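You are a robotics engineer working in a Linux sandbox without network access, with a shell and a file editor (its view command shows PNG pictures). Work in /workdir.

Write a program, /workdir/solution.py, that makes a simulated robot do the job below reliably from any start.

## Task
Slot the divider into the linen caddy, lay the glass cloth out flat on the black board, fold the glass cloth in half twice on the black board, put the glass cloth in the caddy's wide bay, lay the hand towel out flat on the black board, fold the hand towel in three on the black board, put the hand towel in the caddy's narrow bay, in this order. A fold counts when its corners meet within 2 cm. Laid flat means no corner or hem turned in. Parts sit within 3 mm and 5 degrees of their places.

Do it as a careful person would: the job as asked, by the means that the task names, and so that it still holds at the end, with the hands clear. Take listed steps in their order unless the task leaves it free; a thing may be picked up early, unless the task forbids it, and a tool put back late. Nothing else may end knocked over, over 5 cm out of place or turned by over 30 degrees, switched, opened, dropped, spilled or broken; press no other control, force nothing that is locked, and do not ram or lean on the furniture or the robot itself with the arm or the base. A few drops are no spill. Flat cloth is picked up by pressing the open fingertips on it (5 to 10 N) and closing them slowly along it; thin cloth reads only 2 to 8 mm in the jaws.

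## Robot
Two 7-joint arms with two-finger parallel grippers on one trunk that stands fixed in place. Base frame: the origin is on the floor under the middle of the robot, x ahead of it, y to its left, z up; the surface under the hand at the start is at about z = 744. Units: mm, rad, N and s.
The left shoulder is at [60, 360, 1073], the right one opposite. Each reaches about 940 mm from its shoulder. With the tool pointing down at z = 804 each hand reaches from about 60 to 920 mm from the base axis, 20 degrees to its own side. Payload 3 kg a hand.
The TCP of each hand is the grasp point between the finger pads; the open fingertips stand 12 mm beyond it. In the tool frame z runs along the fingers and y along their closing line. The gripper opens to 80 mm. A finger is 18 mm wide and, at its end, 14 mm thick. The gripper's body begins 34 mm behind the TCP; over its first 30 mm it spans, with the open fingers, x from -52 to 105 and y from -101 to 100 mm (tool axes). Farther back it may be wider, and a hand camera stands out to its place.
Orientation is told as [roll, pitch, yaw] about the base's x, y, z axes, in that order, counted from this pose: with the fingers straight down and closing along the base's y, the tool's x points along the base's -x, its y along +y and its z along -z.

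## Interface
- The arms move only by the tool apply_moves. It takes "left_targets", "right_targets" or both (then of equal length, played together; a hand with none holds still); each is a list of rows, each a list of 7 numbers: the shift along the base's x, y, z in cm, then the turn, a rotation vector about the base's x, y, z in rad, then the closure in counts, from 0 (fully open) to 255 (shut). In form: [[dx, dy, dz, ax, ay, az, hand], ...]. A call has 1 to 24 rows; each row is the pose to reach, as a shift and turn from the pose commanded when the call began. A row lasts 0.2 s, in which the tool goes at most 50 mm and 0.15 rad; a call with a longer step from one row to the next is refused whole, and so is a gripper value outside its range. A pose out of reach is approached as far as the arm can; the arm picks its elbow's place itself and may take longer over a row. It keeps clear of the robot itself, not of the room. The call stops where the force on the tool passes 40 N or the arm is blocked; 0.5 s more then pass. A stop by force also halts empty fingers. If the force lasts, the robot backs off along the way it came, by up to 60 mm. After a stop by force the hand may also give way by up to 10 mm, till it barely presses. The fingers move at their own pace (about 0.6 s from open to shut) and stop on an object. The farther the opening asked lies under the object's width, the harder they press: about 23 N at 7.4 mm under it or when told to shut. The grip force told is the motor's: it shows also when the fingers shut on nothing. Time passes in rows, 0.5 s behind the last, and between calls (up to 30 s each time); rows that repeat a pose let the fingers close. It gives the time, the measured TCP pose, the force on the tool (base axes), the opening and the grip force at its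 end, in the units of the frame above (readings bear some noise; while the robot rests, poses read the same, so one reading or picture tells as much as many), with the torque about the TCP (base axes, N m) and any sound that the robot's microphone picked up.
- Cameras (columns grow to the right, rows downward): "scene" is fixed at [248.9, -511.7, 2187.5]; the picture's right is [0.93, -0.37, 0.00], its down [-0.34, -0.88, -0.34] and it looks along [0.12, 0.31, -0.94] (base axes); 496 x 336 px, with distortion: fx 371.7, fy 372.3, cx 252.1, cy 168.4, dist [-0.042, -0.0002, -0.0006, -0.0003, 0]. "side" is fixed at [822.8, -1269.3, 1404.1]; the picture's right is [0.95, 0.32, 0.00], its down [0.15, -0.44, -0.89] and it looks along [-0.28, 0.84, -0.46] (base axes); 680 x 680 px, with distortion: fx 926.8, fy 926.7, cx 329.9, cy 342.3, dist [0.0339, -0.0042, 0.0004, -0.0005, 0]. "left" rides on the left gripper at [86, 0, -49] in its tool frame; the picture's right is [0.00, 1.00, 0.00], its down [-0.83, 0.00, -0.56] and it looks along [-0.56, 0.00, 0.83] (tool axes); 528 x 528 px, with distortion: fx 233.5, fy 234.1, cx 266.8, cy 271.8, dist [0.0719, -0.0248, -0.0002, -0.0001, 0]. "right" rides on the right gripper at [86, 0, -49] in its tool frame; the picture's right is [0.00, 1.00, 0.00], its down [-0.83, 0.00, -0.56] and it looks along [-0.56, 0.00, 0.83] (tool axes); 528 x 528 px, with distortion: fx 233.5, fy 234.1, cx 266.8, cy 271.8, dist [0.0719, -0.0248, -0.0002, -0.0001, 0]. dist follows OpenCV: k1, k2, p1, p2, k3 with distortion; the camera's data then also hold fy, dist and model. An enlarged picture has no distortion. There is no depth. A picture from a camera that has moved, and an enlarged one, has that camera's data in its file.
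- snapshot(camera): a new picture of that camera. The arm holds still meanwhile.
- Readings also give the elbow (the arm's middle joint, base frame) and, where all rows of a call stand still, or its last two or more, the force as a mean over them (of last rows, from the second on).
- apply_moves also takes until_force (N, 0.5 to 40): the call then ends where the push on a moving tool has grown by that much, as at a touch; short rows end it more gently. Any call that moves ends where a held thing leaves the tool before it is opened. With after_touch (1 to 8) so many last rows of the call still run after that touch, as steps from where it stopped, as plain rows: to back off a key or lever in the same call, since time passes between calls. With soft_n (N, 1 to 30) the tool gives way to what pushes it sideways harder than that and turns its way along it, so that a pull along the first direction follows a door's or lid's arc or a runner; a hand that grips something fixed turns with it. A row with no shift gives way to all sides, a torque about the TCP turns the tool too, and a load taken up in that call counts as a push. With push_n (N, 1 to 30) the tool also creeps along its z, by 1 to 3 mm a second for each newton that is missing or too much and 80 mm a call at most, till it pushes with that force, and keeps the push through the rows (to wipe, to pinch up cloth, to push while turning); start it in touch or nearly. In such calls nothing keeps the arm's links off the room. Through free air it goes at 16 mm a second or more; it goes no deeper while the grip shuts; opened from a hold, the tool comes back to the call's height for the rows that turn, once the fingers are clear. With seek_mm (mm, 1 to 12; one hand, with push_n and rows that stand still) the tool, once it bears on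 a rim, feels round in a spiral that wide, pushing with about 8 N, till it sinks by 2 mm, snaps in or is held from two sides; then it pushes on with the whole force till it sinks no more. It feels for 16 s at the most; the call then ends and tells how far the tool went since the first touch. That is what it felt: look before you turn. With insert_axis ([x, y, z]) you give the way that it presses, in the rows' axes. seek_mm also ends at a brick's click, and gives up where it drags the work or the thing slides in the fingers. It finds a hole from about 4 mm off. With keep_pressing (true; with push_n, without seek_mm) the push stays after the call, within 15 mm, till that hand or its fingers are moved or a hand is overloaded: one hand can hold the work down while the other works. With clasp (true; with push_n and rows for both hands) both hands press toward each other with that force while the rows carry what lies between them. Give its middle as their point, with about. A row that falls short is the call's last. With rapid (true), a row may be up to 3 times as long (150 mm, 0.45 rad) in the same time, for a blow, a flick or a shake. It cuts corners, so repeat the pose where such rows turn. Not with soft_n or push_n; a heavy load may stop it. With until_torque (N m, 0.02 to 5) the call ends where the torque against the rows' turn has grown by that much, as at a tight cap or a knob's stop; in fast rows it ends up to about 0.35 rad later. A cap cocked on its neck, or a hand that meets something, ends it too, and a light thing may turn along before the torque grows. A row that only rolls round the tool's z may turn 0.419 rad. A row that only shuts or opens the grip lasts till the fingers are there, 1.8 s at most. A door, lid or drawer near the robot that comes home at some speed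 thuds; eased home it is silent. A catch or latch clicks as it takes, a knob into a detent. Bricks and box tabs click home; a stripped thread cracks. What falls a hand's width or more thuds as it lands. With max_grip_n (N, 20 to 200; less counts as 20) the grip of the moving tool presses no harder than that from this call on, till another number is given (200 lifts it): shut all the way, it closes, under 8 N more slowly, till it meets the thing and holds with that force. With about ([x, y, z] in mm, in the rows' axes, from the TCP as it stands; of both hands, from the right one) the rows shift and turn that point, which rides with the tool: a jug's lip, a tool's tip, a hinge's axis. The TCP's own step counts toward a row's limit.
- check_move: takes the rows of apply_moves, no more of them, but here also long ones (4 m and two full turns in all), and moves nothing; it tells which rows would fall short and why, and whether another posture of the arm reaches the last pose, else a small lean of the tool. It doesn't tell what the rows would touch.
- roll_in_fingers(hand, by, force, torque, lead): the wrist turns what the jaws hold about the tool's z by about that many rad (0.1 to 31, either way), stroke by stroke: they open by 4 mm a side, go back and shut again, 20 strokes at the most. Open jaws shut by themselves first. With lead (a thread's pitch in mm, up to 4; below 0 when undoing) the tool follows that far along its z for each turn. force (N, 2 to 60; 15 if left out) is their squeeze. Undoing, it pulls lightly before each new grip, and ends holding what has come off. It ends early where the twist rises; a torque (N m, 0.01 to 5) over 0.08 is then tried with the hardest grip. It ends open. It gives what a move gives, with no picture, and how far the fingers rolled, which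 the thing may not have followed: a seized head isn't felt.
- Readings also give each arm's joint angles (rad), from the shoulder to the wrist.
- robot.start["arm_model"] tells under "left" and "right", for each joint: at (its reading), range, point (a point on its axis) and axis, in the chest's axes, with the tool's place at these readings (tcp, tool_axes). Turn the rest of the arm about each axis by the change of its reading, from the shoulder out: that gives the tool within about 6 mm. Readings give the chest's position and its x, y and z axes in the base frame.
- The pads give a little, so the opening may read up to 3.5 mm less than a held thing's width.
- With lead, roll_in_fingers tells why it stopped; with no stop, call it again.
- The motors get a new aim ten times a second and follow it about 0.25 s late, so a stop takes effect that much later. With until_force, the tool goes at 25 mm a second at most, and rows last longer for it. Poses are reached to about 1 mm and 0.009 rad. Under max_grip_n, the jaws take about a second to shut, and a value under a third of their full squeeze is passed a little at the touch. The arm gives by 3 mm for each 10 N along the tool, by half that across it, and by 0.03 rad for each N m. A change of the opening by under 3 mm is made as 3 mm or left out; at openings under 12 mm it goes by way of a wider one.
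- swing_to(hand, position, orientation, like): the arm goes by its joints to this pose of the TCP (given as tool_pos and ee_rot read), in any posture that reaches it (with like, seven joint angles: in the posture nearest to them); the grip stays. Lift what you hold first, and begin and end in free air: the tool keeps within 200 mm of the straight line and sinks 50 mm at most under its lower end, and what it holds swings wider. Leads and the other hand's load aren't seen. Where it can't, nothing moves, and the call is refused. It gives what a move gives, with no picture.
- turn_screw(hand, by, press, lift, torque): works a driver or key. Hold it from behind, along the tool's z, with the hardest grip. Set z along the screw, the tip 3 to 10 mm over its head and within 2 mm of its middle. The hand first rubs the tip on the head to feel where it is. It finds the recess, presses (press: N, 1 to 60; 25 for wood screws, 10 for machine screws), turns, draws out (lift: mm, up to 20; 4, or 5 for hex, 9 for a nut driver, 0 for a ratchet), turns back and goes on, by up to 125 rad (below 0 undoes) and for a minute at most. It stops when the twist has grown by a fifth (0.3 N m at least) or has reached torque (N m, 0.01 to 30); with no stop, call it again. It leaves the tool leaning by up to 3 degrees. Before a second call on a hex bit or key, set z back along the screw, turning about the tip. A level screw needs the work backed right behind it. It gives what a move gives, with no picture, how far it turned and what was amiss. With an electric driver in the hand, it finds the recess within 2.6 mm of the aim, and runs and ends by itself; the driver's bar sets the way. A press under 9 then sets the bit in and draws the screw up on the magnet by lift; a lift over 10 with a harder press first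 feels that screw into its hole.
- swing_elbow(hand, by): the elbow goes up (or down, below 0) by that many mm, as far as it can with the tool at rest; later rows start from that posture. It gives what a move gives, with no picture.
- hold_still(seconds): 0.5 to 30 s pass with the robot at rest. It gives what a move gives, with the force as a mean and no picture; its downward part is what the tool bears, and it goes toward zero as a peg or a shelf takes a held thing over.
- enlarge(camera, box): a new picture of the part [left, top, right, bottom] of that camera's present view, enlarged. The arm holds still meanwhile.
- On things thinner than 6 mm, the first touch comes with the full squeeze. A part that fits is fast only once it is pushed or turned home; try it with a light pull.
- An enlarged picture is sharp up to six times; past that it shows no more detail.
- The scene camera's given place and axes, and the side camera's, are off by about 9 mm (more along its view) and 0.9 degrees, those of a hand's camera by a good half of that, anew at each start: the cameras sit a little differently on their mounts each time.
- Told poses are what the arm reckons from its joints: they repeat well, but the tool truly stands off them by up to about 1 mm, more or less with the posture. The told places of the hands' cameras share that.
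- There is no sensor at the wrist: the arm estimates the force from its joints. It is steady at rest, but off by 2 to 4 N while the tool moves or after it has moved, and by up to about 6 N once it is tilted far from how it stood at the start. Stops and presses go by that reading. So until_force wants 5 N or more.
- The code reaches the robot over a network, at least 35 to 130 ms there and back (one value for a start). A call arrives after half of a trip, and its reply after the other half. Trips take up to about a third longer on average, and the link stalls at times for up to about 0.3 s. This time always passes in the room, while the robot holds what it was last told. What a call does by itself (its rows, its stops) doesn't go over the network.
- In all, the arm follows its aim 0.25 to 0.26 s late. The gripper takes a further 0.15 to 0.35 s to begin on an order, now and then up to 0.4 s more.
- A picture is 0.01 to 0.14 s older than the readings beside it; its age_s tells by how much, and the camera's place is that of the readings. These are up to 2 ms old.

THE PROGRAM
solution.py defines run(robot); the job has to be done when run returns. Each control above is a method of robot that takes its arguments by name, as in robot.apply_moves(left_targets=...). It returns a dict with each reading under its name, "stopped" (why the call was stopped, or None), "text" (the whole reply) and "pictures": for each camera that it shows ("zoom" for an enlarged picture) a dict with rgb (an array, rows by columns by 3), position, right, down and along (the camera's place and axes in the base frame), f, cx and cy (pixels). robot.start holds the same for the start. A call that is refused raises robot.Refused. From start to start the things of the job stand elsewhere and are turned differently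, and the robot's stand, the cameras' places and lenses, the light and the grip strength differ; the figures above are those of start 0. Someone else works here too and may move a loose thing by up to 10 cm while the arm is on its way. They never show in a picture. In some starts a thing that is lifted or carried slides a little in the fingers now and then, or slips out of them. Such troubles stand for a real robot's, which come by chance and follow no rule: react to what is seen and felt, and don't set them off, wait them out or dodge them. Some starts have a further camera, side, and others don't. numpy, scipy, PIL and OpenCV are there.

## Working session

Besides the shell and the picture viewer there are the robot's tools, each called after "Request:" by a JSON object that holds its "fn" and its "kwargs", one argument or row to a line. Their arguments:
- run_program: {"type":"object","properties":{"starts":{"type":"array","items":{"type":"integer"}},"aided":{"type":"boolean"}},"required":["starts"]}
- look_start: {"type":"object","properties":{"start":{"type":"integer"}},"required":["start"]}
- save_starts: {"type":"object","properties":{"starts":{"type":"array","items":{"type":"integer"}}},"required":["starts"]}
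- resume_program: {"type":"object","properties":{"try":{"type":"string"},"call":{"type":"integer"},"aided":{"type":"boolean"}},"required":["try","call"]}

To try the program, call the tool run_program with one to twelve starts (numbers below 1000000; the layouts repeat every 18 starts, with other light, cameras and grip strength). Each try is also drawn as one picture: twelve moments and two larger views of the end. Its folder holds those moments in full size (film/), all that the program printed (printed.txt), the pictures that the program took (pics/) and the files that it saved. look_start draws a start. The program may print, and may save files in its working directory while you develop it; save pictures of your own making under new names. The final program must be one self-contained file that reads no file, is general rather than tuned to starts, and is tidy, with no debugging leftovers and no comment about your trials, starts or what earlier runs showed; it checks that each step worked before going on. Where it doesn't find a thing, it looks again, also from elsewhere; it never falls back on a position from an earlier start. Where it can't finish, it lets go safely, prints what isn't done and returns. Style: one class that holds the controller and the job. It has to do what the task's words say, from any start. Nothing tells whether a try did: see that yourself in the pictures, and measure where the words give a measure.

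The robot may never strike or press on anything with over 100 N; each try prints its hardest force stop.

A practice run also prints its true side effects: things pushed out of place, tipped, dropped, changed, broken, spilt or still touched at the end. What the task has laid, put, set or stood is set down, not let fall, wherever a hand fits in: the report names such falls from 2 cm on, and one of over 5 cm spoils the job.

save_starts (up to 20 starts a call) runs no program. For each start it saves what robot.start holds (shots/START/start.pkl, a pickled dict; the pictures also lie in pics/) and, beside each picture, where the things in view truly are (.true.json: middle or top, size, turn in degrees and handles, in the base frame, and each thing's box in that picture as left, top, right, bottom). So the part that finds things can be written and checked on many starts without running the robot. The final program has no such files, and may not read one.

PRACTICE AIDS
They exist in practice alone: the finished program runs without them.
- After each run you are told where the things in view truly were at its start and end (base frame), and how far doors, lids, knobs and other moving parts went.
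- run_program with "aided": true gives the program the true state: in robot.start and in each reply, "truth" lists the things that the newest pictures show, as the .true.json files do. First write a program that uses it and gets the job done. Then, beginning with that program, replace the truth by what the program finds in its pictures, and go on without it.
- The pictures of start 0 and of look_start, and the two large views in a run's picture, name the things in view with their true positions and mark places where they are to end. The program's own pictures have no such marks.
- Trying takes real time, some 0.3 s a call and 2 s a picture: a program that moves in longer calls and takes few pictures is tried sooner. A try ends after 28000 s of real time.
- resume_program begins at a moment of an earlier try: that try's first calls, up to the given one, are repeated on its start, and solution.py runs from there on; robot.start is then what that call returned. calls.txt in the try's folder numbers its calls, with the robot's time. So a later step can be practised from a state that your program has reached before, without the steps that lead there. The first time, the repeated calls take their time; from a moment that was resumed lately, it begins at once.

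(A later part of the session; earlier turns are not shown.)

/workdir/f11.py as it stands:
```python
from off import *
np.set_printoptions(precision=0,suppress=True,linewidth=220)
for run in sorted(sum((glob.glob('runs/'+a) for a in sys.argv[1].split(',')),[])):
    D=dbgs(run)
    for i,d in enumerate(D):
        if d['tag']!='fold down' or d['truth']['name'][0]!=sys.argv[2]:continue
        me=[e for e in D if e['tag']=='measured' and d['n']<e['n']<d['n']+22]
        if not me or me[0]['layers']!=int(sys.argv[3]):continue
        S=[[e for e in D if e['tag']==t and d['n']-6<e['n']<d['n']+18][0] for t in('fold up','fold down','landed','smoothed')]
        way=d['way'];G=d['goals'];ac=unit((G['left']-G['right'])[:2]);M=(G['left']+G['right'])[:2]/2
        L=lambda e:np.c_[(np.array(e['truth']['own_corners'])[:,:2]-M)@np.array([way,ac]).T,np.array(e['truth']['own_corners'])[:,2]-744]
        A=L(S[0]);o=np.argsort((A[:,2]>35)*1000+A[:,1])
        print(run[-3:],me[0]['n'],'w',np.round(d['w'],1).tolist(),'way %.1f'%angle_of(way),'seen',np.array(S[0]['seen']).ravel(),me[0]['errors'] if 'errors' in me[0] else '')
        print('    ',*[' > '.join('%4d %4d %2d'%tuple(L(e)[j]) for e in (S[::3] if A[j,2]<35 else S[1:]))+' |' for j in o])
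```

View /workdir/view/a.png

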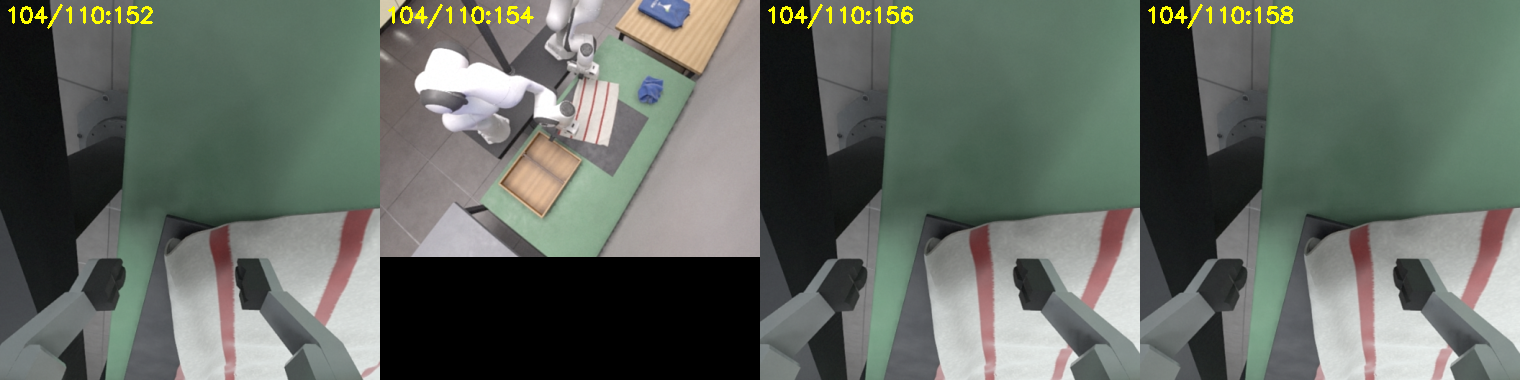

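```bash
cd /workdir; python3 - <<'E'
import re
t=open('runs/104_start110/texts.txt').read()
for p in re.split(r'(?m)^# ',t):
    n=p.split(' ')[0]
    if n in('143','144','145','146','147','148','149','150','152','154','155'): print('#',' | '.join(l for l in p.split('\n') if re.match(r'\d|.*(tool_pos|ee_rot|angles|elbow|stopp|out of|other)',l))[:1100])
E
sed -n 66,75p runs/104_start110/log.txt | cut -c1-200
```

```text
# 143 apply_moves {'left_targets': (1, [-0.01, 0.0, 3.24, 0.0, 0.0, -0.0, 255.0]), 'right_targets': (1, [0.0, 0.04, 3.24, -0.0, 0.0, 0.0, 255.0])}  | left_tool_pos: [478.7, 208.0, 788.1] | left_ee_rot: [0.03, 0.002, -1.653] | left_joint angles: [0.243, 0.33, 0.079, 2.571, -0.157, 0.218, -1.183] | left_elbow: [233.0, 310.0, 1345.0] | right_tool_pos: [440.9, -188.3, 788.1] | right_ee_rot: [-0.012, 0.157, 1.342] | right_joint angles: [-0.106, 0.344, 0.469, 2.545, -0.698, 0.463, -0.342] | right_elbow: [239.3, -341.9, 1345.8]
# 144 apply_moves {'left_targets': (15, [20.29, 13.38, 27.79, -0.0, 0.03, 0.35, 255.0]), 'right_targets': (15, [34.01, 13.97, 27.79, 0.18, -0.08, 0.35, 255.0])}  | left_tool_pos: [681.5, 342.0, 1065.5] | left_ee_rot: [0.003, -0.002, -1.298] | left_joint angles: [0.014, 0.223, 0.016, 1.791, -0.003, 1.122, -1.267] | left_elbow: [210.0, 356.8, 1363.0] | right_tool_pos: [780.8, -48.7, 1065.9] | right_ee_rot: [-0.079, -0.021, 1.681] | right_joint angles: [0.112, 0.92, 0.648, 0.82, -0.518, 1.442, -1.11] | right_elbow: [343.9, -277.9, 1212.0]
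# 145 apply_moves {'left_targets': (18, [-40.1, -10.4, -30.32, 0.04, 0.07, -0.01, 255.0]), 'right_targets': (18, [-39.89, -10.15, -30.23, -0.14, 0.24, 0.0, 255.0])}  | left_tool_pos: [280.5, 237.6, 762.7] | left_ee_rot: [-0.06, 0.054, -1.306] | left_joint angles: [0.393, 0.211, -0.096, 3.016, -0.709, -0.009, -0.298] | left_elbow: [198.8, 311.2, 1365.0] | right_tool_pos: [382.7, -149.5, 764.5] | right_ee_rot: [0.184, 0.08, 1.695] | right_joint angles: [-0.185, 0.443, 0.634, 2.569, -0.616, 0.494, -0.675] | right_elbow: [260.9, -348.0, 1330.1]
# 146 apply_moves {'left_targets': (1, [0.0, 0.0, 0.0, 0.0, 0.0, 0.0, 202.0]), 'right_targets': (1, [0.0, 0.0, 0.0, 0.0, 0.0, 0.0, 202.0])}  | left_tool_pos: [280.6, 237.7, 762.7] | left_ee_rot: [-0.06, 0.054, -1.306] | left_joint angles: [0.393, 0.211, -0.096, 3.016, -0.709, -0.009, -0.298] | left_elbow: [198.8, 311.2, 1365.0] | right_tool_pos: [382.7, -149.5, 764.5] | right_ee_rot: [0.184, 0.08, 1.695] | right_joint angles: [-0.185, 0.443, 0.634, 2.569, -0.616, 0.494, -0.675] | right_elbow: [260.9, -348.0, 1330.1]
# 147 apply_moves {'left_targets': (1, [0.0, 0.0, 0.55, 0.0, -0.0, 0.0, 202.0]), 'right_targets': (1, [0.0, 0.0, 0.55, 0.0, -0.0, -0.0, 202.0])}  | left_tool_pos: [280.5, 237.7, 767.8] | left_ee_rot: [-0.06, 0.056, -1.306] | left_joint angles: [0.323, 0.18, -0.024, 3.026, -0.679, 0.017, -0.325] | left_elbow: [190.9, 318.0, 1369.0] | right_tool_pos: [382.9, -149.5, 769.8] | right_ee_rot: [0.184, 0.08, 1.695] | right_joint angles: [-0.201, 0.426, 0.653, 2.576, -0.597, 0.503, -0.689] | right_elbow: [257.1, -348.9, 1334.0]
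# 148 apply_moves {'left_targets': (1, [0.0, 0.0, 0.0, 0.0, 0.0, 0.0, 64.0]), 'right_targets': (1, [0.0, 0.0, 0.0, 0.0, 0.0, 0.0, 64.0])}  | left_tool_pos: [280.4, 237.8, 768.2] | left_ee_rot: [-0.059, 0.054, -1.305] | left_joint angles: [0.319, 0.178, -0.021, 3.028, -0.677, 0.017, -0.326] | left_elbow: [190.9, 318.0, 1369.0] | right_tool_pos: [382.7, -149.3, 769.7] | right_ee_rot: [0.183, 0.082, 1.695] | right_joint angles: [-0.199, 0.426, 0.651, 2.574, -0.597, 0.503, -0.689] | right_elbow: [257.1, -348.9, 1334.0]
# 149 apply_moves {'left_targets': (3, [0.0, 0.0, 11.0, -0.0, -0.0, -0.0, 64.0]), 'right_targets': (3, [0.0, 0.0, 11.0, 0.0, 0.0, 0.0, 64.0])}  | left_tool_pos: [280.4, 237.8, 779.8] | left_ee_rot: [-0.059, 0.054, -1.304] | left_joint angles: [-0.119, 0.129, 0.38, 3.033, -0.77, 0.094, -0.272] | left_elbow: [179.0, 343.0, 1377.0] | left hand out of reach, approached as far as the arm can: row 1 (row 1: the arm would meet the robot's body; short by 16.0 mm and 0.0 rad) | right_tool_pos: [382.5, -149.8, 797.3] | right_ee_rot: [0.183, 0.082, 1.695] | right_joint angles: [-0.283, 0.335, 0.761, 2.606, -0.478, 0.546, -0.773] | right_elbow: [230.0, -350.0, 1352.1]
# 150 apply_moves {'rapid': True, 'left_targets': (8, [23.1, -19.04, 35.96, 0.28, 0.13, 0.68, 0.0]), 'right_targets': (8, [-2.99, -48.29, 28.27, -0.07, -0.22, -1.68, 0.0])}  | left_tool_pos: [280.5, 238.0, 779.7] | left_ee_rot: [-0.059, 0.054, -1.304] | left_joint angles: [-0.12, 0.129, 0.382, 3.033, -0.768, 0.094, -0.274] | left_elbow: [179.0, 343.0, 1377.0] | left hand out of reach, approached as far as the arm can: row 1 (row 1: joint 4 at its end (1 is at the shoulder); short by 55.0 mm and 0.0 rad) | right_tool_pos: [382.7, -149.4, 844.0] | right_ee_rot: [0.183, 0.08, 1.695] | right_joint angles: [-0.428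, 0.148, 0.963, 2.635, -0.204, 0.632, -0.967] | right_elbow: [173.0, -337.0, 1378.0]
# 152 apply_moves {'rapid': True, 'left_targets': (8, [7.21, 39.47, 30.03, 0.02, -0.08, 1.3, 0.0]), 'right_targets': (8, [-3.01, -48.33, 23.6, -0.07, -0.21, -1.68, 0.0])}  | left_tool_pos: [280.6, 237.8, 779.8] | left_ee_rot: [-0.059, 0.054, -1.305] | left_joint angles: [-0.12, 0.129, 0.382, 3.033, -0.768, 0.094, -0.274] | left_elbow: [179.0, 343.0, 1377.0] | left hand out of reach, approached as far as the arm can: row 1 (row 1: joint 4 at its end (1 is at the shoulder); short by 55.0 mm and 0.0 rad) | right_tool_pos: [383.0, -149.6, 867.1] | right_ee_rot: [0.183, 0.08, 1.695] | right_joint angles: [-0.464, 0.03, 1.031, 2.637, -0.028, 0.689, -1.094] | right_elbow: [138.0, -320.0, 1387.9]
# 154 swing_to {'hand': 'right', 'position': [383.0, -149.6, 867.1], 'like': [0.5772124317207629, 0.015200158983252665, 0.0, 2.637, 0.0, 0.689, -1.11044318691857], 'orientation': [0.0, 0.0, 1.6876556186393332]}  | left_tool_pos: [280.6, 237.8, 779.8] | left_ee_rot: [-0.059, 0.054, -1.304] | left_joint angles: [-0.12, 0.129, 0.382, 3.033, -0.768, 0.094, -0.274] | left_elbow: [179.0, 343.0, 1377.0] | right_tool_pos: [383.4, -149.3, 866.8] | right_ee_rot: [0.003, -0.002, 1.686] | right_joint angles: [0.393, -0.045, 0.188, 2.772, 0.028, 0.417, -1.129] | right_elbow: [116.2, -320.0, 1392.0]
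# 155 apply_moves {'rapid': True, 'left_targets': (8, [22.74, -13.14, 35.96, 0.28, 0.14, 0.77, 0.0]), 'right_targets': (8, [-3.08, -48.34, 21.32, -0.0, -0.0, -1.69, 0.0])}  | left_tool_pos: [280.7, 237.9, 779.8] | left_ee_rot: [-0.059, 0.054, -1.304] | left_joint angles: [-0.12, 0.129, 0.382, 3.033, -0.768, 0.094, -0.274] | left_elbow: [179.0, 343.0, 1377.0] | left hand out of reach, approached as far as the arm can: row 1 (row 1: joint 4 at its end (1 is at the shoulder); short by 55.0 mm and 0.0 rad) | right_tool_pos: [383.3, -149.4, 878.3] | right_ee_rot: [0.003, -0.002, 1.686] | right_joint angles: [0.396, -0.084, 0.188, 2.772, 0.042, 0.456, -1.14] | right_elbow: [104.1, -325.0, 1395.0]
[137 242|958] option 0.060849041692755505 [array([ 432. , -198.9]), array([470.2, 219.5])] 427.0 1.6373174215707904
[137 242|958] DBG pair {} [[431, -200, 743], [654, -124, 747], [743, 219, 748], [485, 196, 745]] 0.87
[141 250|988] felt {'left': (np.float64(0.0), np.float64(2.4)), 'right': (np.float64(1.5), np.float64(1.3))}
[142 252|1003] pinched [('left', True, np.float64(2.306557393986168), 2.9, 36.1, np.float64(8.0)), ('right', True, np.float64(2.84353278759545), 1.5, 36.4, np.float64(8.1))]
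[143 253|1009] lifted [2.9, 1.5]
[144 257|1036] DBG taut {} [[775, -52, 1036], [825, -23, 783], [661, 363, 802], [679, 324, 1043]] 0.15
[145 262|1079] laid Frame(middle=array([465.9,  78.4]), yaw=np.float64(-2.890029307863048), size=array([309., 427.])) [(2.6, np.float64(0.08070005749649609)), (1.5, np.float64(0.20045842383307774))]
[153 269|1108] untwist right -8.682098329836407 [-0.464, 0.03, 1.031, 2.637, -0.028, 0.689, -1.094]
[154 272|1112] untwisted [0.393, -0.045, 0.188, 2.772, 0.028, 0.417, -1.129]
[184 287|1165] TROUBLE the glass cloth isn't seen
```

```bash
cd /workdir; F='s/np.float64//g; s/array//g; s/\([0-9]\.[0-9]\)[0-9]*/\1/g; s/, .pic.: ([^)]*)//; s/  */ /g'; awk -F'[][ ]' '$2>=98' runs/104_start111/log.txt | grep -v "^ \|felt\|lifted" | sed "$F" | cut -c1-175 | head -62; echo; awk -F'[][ ]' '$2>=202 && $2<=216' runs/104_start142/log.txt | sed "$F" | cut -c1-200; python3 f11.py '104*' g 2 | cut -c1-170
```

```text
[98 178|431] DBG look {} [[375, -95, 745], [398, -399, 751], [822, -374, 746], [800, -57, 746]] 0.9
[98 178|431] flat? [-6.9 6. 2.6 -2.9] 3.5 [0.2 0.9 0.6 3. ] 3.9 1.0 -4.7
[98 178|431] first fold 0.6 0.2
[101 182|439] DBG pair {'shown': (1.0), 'count': 728} [[375, -95, 745], [398, -399, 751], [822, -374, 746], [800, -57, 746]] 0.9
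[106 191|472] pinched [('left', True, (3.0), 7.4, 24.0, (10.7)), ('right', True, (5.0), 3.8, 24.2, (10.7))]
[113 201|523] DBG fold up {'seen': [[6.0, 14.0], [12.0, 3.0]]} [[593, -73, 924], [621, -372, 937], [411, -394, 745], [388, -79, 745]] 0.5
[114 207|566] DBG fold down {'way': ([-1. , -0.1]), 'w': [1.9, 1.9], 'lean': [([ 0.1, -0.5, 0. ]), ([ 0.1, -0.5, 0. ])], 'goals': {'left': ([ 390.8, -103.4, 747.6]), 'right': 
[117 211|586] DBG landed {} [[385, -92, 753], [413, -394, 760], [411, -394, 745], [388, -78, 745]] 0.5
[117 211|586] untwist right -139.6 [-2.3, 0.4, 1.8, 2.8, -2.3, 0.1, 0.0]
[118 216|592] untwisted [-0.0, -0.2, -0.0, 2.9, -0.0, 0.4, -1.7]
[121 221|622] pinned [((3.4), ([-2.5, 2.2, 8.9])), ((3.6), ([ 0.3, -0.5, 4.9]))]
[123 225|647] DBG smoothed {} [[371, -97, 745], [413, -396, 758], [412, -395, 745], [389, -79, 745]] 0.5
[126 228|654] DBG measured {'layers': 2, 'strict': False, 'errors': ([ 5.6, -14.7, 0.8, 8.4]), 'skew': 6.2, 'blunt': ([0.5, 0.5, 0.4, 1.5]), 'strays': 21.9} [[371, -97, 745], 
[126 228|654] second fold None
[130 244|713] slid [ 575.8 -194.6 746.3] [ 2. -2.5 4.7]
[136 251|732] DBG measured {'layers': 2, 'strict': False, 'errors': ([ 7.3, -7.1, 0.6, 5. ]), 'skew': 1.7, 'blunt': ([1.3, 0.2, 0.5, 1.6]), 'strays': 16.8} [[393, -297, 747], 
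[136 251|732] second fold 1.8
[139 254|740] DBG pair {'shown': (1.0), 'count': 973} [[393, -297, 747], [697, -302, 758], [696, -303, 745], [378, -276, 745]] 0.5
[144 267|826] pinched [('left', True, (2.6), 5.8, 23.8, (7.4)), ('right', True, (3.3), 7.2, 3.8, (5.7))]
[147 270|853] DBG behind {'hand': 'right', 'count': 19, 'w': [5.5, 2.9]} [[443, -293, 793], [681, -301, 757], [679, -303, 745], [373, -240, 745]] 0.4
[153 277|893] DBG measured {'layers': 2, 'strict': False, 'errors': ([-16.4, 8.6, -0. , -0.1]), 'skew': 1.4, 'blunt': ([3.2, 0. , 0.2, 1.7]), 'strays': 21.4} [[385, -288, 745]
[153 277|893] second fold None
[157 288|930] slid [ 584.6 -194.1 746.4] [-1.3 -2.5 7.7]
[161 291|950] DBG measured {'layers': 2, 'strict': False, 'errors': ([-15.1, 9.3, 0.2, 1.3]), 'skew': 0.5, 'blunt': ([3.1, 0. , 0.4, 1.9]), 'strays': 20.0} [[424, -315, 745], 
[161 291|950] second fold 2.4
[164 297|963] DBG pair {'shown': (1.0), 'count': 1308} [[424, -315, 745], [720, -294, 757], [718, -296, 745], [402, -304, 745]] 0.5
[169 307|1020] pinched [('left', True, (3.4), 5.5, 24.4, (8.5)), ('right', True, (3.4), 4.1, 23.9, (7.4))]
[172 309|1040] DBG behind {'hand': 'right', 'count': 0, 'w': [5.5, 4.1]} [[452, -316, 791], [702, -301, 757], [700, -303, 745], [438, -291, 788]] 0.4
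[176 311|1070] DBG fold up {'seen': [[6.0, -1.0], [1.0, -8.0]]} [[554, -310, 855], [701, -301, 757], [699, -303, 745], [539, -285, 851]] 0.2
[177 315|1104] DBG fold down {'way': ([1., 0.]), 'w': [5.0, 3.8], 'lean': [([-0.3, 0.3, 0. ]), ([ 0.1, 0.5, -0. ])], 'goals': {'left': ([ 674.3, -128.2, 751.9]), 'right': ([ 6
[180 319|1130] DBG landed {} [[678, -308, 765], [702, -303, 752], [699, -303, 745], [686, -290, 784]] 0.2
[183 324|1150] pinned [((4.7), ([-2. , 0.8, 5.3])), ((6.5), ([3.7, 0.5, 7.1]))]
[185 327|1190] DBG smoothed {} [[691, -308, 762], [702, -304, 752], [698, -304, 745], [700, -297, 770]] 0.2
[188 330|1198] DBG measured {'layers': 4, 'strict': False, 'errors': ([ 1.4, -1.8, -14.6, 0.2]), 'skew': 9.4, 'blunt': ([3.1, 1.3, 0. , 0.4]), 'strays': 15.6} [[691, -308, 762
[188 330|1198] TROUBLE the glass cloth isn't folded true
[193 336|1210] DBG look {} [[691, -308, 762], [702, -304, 752], [698, -304, 745], [700, -297, 770]] 0.2
[197 345|1259] pinched [('right', False, (4.0), 10.8, 22.1, (7.9))]
[205 359|1417] DBG look {} [[694, -327, 752], [670, -228, 745], [622, -221, 745], [750, -339, 745]] 0.2
[205 359|1417] flat? [-164.6 -178.7 -236.3 -203.7] 5.8 [ 4. 11.3 10.7 2.6] 71.9 0.2 -33.8
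[205 359|1419] option 0.0 [([ 852.9, -308.7]), ([ 615.6, -227. ])] 309.0 None
[205 359|1420] DBG pair {} [[694, -327, 752], [670, -228, 745], [622, -221, 745], [750, -339, 745]] 0.2
[211 373|1492] pinched [('right', True, (5.5), 0.0, 19.1, (6.3))]
[219 381|1515] DBG look {} [[691, -315, 752], [664, -208, 745], [613, -202, 751], [749, -331, 745]] 0.2
[219 381|1515] flat? [-120.7 -234.2 -197.4 -215.3] 18.1 [4.7 5.6 5.3 4.2] 52.8 0.2 -41.6
[219 381|1516] option 0.0 [([ 842., -297.]), ([ 611.1, -205.5])] 309.0 4.4
[219 381|1517] option 0.0 [([ 618.4, -218.1]), ([ 842., -297.])] 309.0 None
[219 381|1517] DBG pair {} [[691, -315, 752], [664, -208, 745], [613, -202, 751], [749, -331, 745]] 0.2
[224 400|1658] pinched [('left', False, (5.3), 6.7, 3.9, (8.3)), ('right', False, (5.6), 4.3, 24.0, (7.1))]
[226 406|1731] DBG taut {} [[312, -330, 1008], [300, -158, 1155], [299, -127, 1194], [312, -360, 1020]] 0.1
[227 412|1805] laid Frame(middle=([ 604.5, -241.7]), yaw=(0.0), size=([427., 309.])) [(6.2, (0.5)), (4.3, (0.0))]
[236 425|1859] DBG look {} [[738, -252, 745], [806, -122, 745], [784, -87, 756], [707, -330, 746]] 0.2
[236 425|1859] flat? [-181.4 -156.2 -200.3 -132.8] 14.8 [10.7 32.8 8.7 0.5] 58.3 0.2 -2.4
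[236 425|1860] DBG pair {} [[738, -252, 745], [806, -122, 745], [784, -87, 756], [707, -330, 746]] 0.2
[240 440|1897] pinched [('right', False, (6.2), 4.8, 4.2, (8.4))]
[248 456|1968] DBG look {} [[605, -165, 745], [769, -289, 745], [798, -246, 749], [567, -183, 747]] 0.2
[248 456|1968] flat? [-174.3 -165.7 -223.9 -210.6] 61.4 [14. 4.6 7.9 8.9] 49.4 0.2 -71.6
[248 456|1969] option 0.2 [([ 811.7, -361.3]), ([ 565.7, -182.6])] 527.0 1.8
[248 456|1969] DBG pair {} [[605, -165, 745], [769, -289, 745], [798, -246, 749], [567, -183, 747]] 0.2
[253 468|2000] pinched [('left', True, (2.1), 0.0, 18.9, (7.7)), ('right', False, (3.3), 4.6, 24.0, (8.1))]
[260 476|2023] DBG look {} [[606, -168, 745], [773, -302, 745], [806, -262, 749], [570, -186, 747]] 0.2
[260 476|2023] flat? [-126.7 -179.9 -211.8 -248.6] 39.5 [15. 12.2 1.2 24.9] 67.8 0.2 -78.2
[260 476|2024] option 0.2 [([ 803.7, -369.8]), ([ 569.4, -185.6])] 527.0 2.1

[202 348|1071] DBG look {} [[723, -74, 746], [760, -381, 747], [330, -430, 745], [302, -124, 757]] 0.9
[202 348|1071] flat? [8.8 2.5 4.4 5. ] 7.6 [4.3 0.3 3.5 3.2] 5.0 1.0 -21.1
[202 348|1071] first fold 0.5 0.1
[205 352|1081] DBG pair {'shown': (1.0), 'count': 795} [[723, -74, 746], [760, -381, 747], [330, -430, 745], [302, -124, 757]] 0.9
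[206 354|1082] PRESS FELL SHORT 34.0 time_s: 353.6
[207 355|1084] untwist right -199.9 [0.5, -1.0, -0.7, 2.9, -0.7, 1.2, -1.1]
[208 357|1087] untwisted [-0.3, -0.8, 0.1, 2.9, 0.1, 0.9, -1.9]
[213 361|1097] DBG look {} [[723, -74, 746], [760, -381, 747], [330, -430, 745], [302, -124, 757]] 0.9
[213 361|1097] flat? [8.8 2.6 4.4 5.1] 7.5 [4.2 0.2 3.6 2.9] 5.1 1.0 -21.2
[213 361|1098] first fold 0.5 0.4
[216 366|1108] DBG pair {'shown': (1.0), 'count': 815} [[723, -74, 746], [760, -381, 747], [330, -430, 745], [302, -124, 757]] 0.9
109 212 w [1.6, 1.8] way 3.1 seen [ 1. -9. -3. -1.] [ 9. 17.  4. 16.]
       -1 -146  1 >    2 -150  1 |    2  163  5 >    2  163  1 |  -10 -156 37 >   -5 -157 15 >   -4 -158 15 |   -7  155 34 >    6  155 10 >    6  154  7 |
111 126 w [1.9, 1.9] way -3.0 seen [ 6. 14. 12.  3.] [  6. -15.   1.   8.]
        4 -151  1 >    4 -152  1 |   -2  164  1 >   -3  163  1 |   -4 -145 36 >    3 -151 16 >    3 -153 14 |  -17  152 25 >    1  151  9 >   16  147  1 |
112 282 w [1.8, 1.0] way 0.0 seen [ 33. -19.  20. -18.] [ 4.  9.  4. 12.]
      -10 -160  1 >  -10 -161  1 |    0  151 11 >    3  150  4 |  -15 -148 36 >   -7 -156 16 >   -5 -157  7 |   -8  152 25 >    1  152  6 >    1  152  5 |
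115 128 w [2.0, 2.0] way -3.1 seen [20. -5. 17.  1.] [ 2.  8. -0. 15.]
       -1 -145  4 >    3 -145  4 |    1  161 11 >    2  163  5 |   -8 -148 37 >    5 -149  6 >    4 -149  6 |  -13  159 25 >    4  159  6 >    5  159  4 |
116 235 w [2.0, 2.2] way -3.1 seen [-29.  -8. -33.  -2.] [ 6. -5.  6. 17.]
       -2 -141 10 >    0 -144  5 |    5  162  7 >    3  162  2 |  -11 -148 37 >   -6 -150 21 >    4 -155 12 |   -5  149 38 >   18  148 13 >   22  148 10 |
121 179 w [1.9, 1.9] way -3.1 seen [8. 8. 3. 3.] [ 1.  4.  2. 16.]
        2 -147  1 >    4 -149  1 |    6  163  4 >    7  162  5 |  -14 -156 31 >   -3 -156  4 >   -2 -155  3 |  -12  142 24 >   -3  144  3 >   -4  145  3 |
122 270 w [1.9, 2.2] way -3.0 seen [-13. -16. -23. -15.] [-2. -0.  2. 17.]
       -7 -147  4 >   -6 -149  7 |    9  159  1 >    7  161  1 |  -14 -154 36 >  -16 -157 11 >   -1 -151 11 |   -4  143 34 >   20  145  3 >   20  144  3 |
126 294 w [1.0, 1.9] way -0.0 seen [7. 5. 6. 3.] [ 1.  7.  9. 19.]
        0 -160  9 >   -1 -160 10 |    2  148  1 >   10  147  1 |  -14 -151 26 >   -4 -154 10 >   -3 -153  8 |   -9  142 34 >   -3  152 13 >   -3  152  9 |
129 162 w [1.8, 1.8] way -3.1 seen [  0. -28. -17. -24.] [-19.   5.  -1.   8.]
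       -8 -148  1 >   -3 -147  1 |   11  158  6 >    8  161  7 |  -24 -157 24 >  -16 -147 12 >   -6 -136  9 |   -5  154 28 >    2  156  6 >    1  154  6 |
136 307 w [1.7, 2.0] way 0.0 seen [ -9. -20. -11. -28.] [ 5.  5.  5. 12.]
       -2 -163  1 >    8 -162  1 |   -7  138 11 >  -10  136  5 |  -14 -145 26 >    1 -148  3 >    3 -147  3 |  -13  153 25 >    1  152  9 >    4  152  5 |
142 240 w [2.1, 1.8] way 0.1 seen [-30.  22.  -3.  25.] [-2.  5.  7. 13.]
       16 -158  1 >   15 -159  1 |  -17  146  1 >  -13  152  1 |    2 -151 30 >   15 -151  5 >   14 -151  4 |  -28  152 27 >  -11  149  9 >   -8  150  5 |
```

```bash
cd /workdir && ls && wc -l src/*.py && cat mk.sh && diff src/h_stow.py src_b103/h_stow.py; diff src/g_fold.py src_b103/g_fold.py; diff src/i_job.py src_b103/i_job.py; diff src/a_head.py src_b103/a_head.py
```

```text
__pycache__
a1.py
a_tmp.py
calls.py
cs.py
ctx.py
e1.py
e2.py
exp
f1.py
f10.py
f11.py
f12.py
f13.py
f14.py
f2.py
f3.py
f4.py
f5.py
f6.py
f7.py
f8.py
f9.py
fd.py
fs.py
hg.py
l.sh
lastp.sh
lg.sh
lib.py
me.py
mk.sh
mont.py
nf.py
nips.py
nt.py
nz.py
off.py
ov.py
pics
pk.py
pl.py
pv.py
runs
rv.py
sd.py
shots
show.py
sm.py
solution.py
src
src_b101
src_b102
src_b103
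src_b104
src_b29
src_b43
src_b47
src_b63
src_b82
src_b91
src_b92
src_b99
src_v1
st.py
start0
sub.py
t1.py
t10.py
t11.py
t12.py
t13.py
t14.py
t15.py
t16.py
t17.py
t18.py
t19.py
t2.py
t20.py
t21.py
t22.py
t23.py
t3.py
t4.py
t5.py
t6.py
t7.py
t8.py
t9.py
ta.py
tc.py
tx.py
v.sh
view
   193 src/a_head.py
   313 src/b1_view.py
   199 src/b2_cloth.py
   279 src/c_motion.py
   131 src/d_look.py
   167 src/d_z_divider.py
    72 src/dev.py
   196 src/e_pinch.py
   311 src/f_spread.py
   200 src/g_fold.py
   109 src/h_stow.py
    45 src/i_job.py
     4 src/z_run.py
  2219 total
#!/bin/bash
# mk.sh exp  -> dev build ; mk.sh -> final
cd /workdir
if [ -n "$1" ]; then cat src/[a-y]*_*.py src/dev.py exp/ctx.py exp/$1.py > solution.py; else cat src/[a-z]*_*.py > solution.py; fi
python3 -m py_compile solution.py; date
11c11
<     def laying_stages(self, hand, cloth, length, aside, way, yaw):
---
>     def laying_stages(self, hand, cloth, length, way, yaw):
20c20
<         stages = [self.stance({hand: at_height(bay.world((x, aside)), CADDY_FLOOR_Z + z)}, {hand: yaw}) for x, z in path]
---
>         stages = [self.stance({hand: at_height(bay.world((x, 0)), CADDY_FLOOR_Z + z)}, {hand: yaw}) for x, z in path]
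23c23
<     def plan_carry(self, cloth, packet, aside, bite=RIDGE):
---
>     def plan_carry(self, cloth, packet, bite=RIDGE):
28c28
<             nips = {hand: Nip.at_edge(held.world((length / 2, aside)), -held.axes[0], bite, thickness + 1, 6.0)._replace(stacked=True)}
---
>             nips = {hand: Nip.at_edge(held.world((length / 2, 0)), -held.axes[0], bite, thickness + 1, 6.0)._replace(stacked=True)}
30c30
<                 up = [self.stance({hand: at_height(held.world((x, aside)), z)}, {hand: poses[hand].yaw}) for x, z in
---
>                 up = [self.stance({hand: at_height(held.world((x, 0)), z)}, {hand: poses[hand].yaw}) for x, z in
34c34
<                     down = abs(swing) < 4 and all(up) and self.laying_stages(hand, cloth, length, aside, way, poses[hand].yaw + swing)
---
>                     down = abs(swing) < 4 and all(up) and self.laying_stages(hand, cloth, length, way, poses[hand].yaw + swing)
37c37
<                         options.append(Carry(cost + 0.15 * abs(swing) + leans / 2, held, nips, poses, up, aside, way, poses[hand].yaw + swing))
---
>                         options.append(Carry(cost + 0.15 * abs(swing) + leans / 2, held, nips, poses, up, way, poses[hand].yaw + swing))
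66c66
<         stages = self.laying_stages(hand, cloth, length, plan.aside, plan.way, plan.yaw)
---
>         stages = self.laying_stages(hand, cloth, length, plan.way, plan.yaw)
78c78
<             stages = self.laying_stages(hand, cloth, length, plan.aside, plan.way, plan.yaw) or stages
---
>             stages = self.laying_stages(hand, cloth, length, plan.way, plan.yaw) or stages
82d81
<         self.after_lay(cloth, plan)
96c95
<     def stow(self, cloth, packet, aside, strict):
---
>     def stow(self, cloth, packet, strict):
102c101
<             plan = self.plan_carry(cloth, packet, aside, RIDGE + more)
---
>             plan = self.plan_carry(cloth, packet, RIDGE + more)
105c104
<                 packet = self.shove(cloth, packet, cloth.layers, toward, lambda goal: self.plan_carry(cloth, goal, aside))
---
>                 packet = self.shove(cloth, packet, cloth.layers, toward, lambda goal: self.plan_carry(cloth, goal))
21,22c21
<         poses = self.over(plan.nips, plan.poses, 135)
<         if self.travel(poses) and max(np.linalg.norm(self.tcp(h) - poses[h].at) for h in poses) > 30:
---
>         if self.travel(self.over(plan.nips, plan.poses, 135)):
93c92
<                 cost += max(self.board.outside(after.corners()).max() + 45, 0) / 100 + 3 * count_near(self.missed, near["left"])
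---
>                 cost += max(self.board.outside(after.corners()).max() + 45, 0) / 100
184,185c183
<         Returns the packet's footprint, with its first side leading to an end that has only hems, and how far to
<         the left that end is best held.
---
>         Returns the packet's footprint, with its first side leading to an end that has only hems.
198,199c196
<                 packet = plan.after.facing(sheet.yaw + np.pi / 2 * (cloth is HAND_TOWEL))
<                 return packet, RIDGE_ASIDE * (cloth is GLASS_CLOTH) * plan.after.axes[0] @ packet.axes[1]
---
>                 return plan.after.facing(sheet.yaw + np.pi / 2 * (cloth is HAND_TOWEL))
24,26c24,25
<                     self.missed = []
<                     return self.stow(cloth, *self.fold_again(cloth, first.after, strict), strict)
<                 self.missed += first.near.values()
---
>                     self.stow(cloth, self.fold_again(cloth, first.after, strict), strict)
>                     return
65d64
< RIDGE_ASIDE = 20.0                      # and so far from its middle, toward its loose corners
68d66
< CURLED = 4.8                            # a corner of which more is missing is stroked out
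99,101c97,98
< # held, the nip and its pose, the stages that lift it, how far to the left it is held, and the direction and yaw
< # with which it is laid down.
< Carry = namedtuple("Carry", "cost packet nips poses up aside way yaw")
---
> # held, the nip and its pose, the stages that lift it, and the direction and yaw with which it is laid down.
> Carry = namedtuple("Carry", "cost packet nips poses up way yaw")
```

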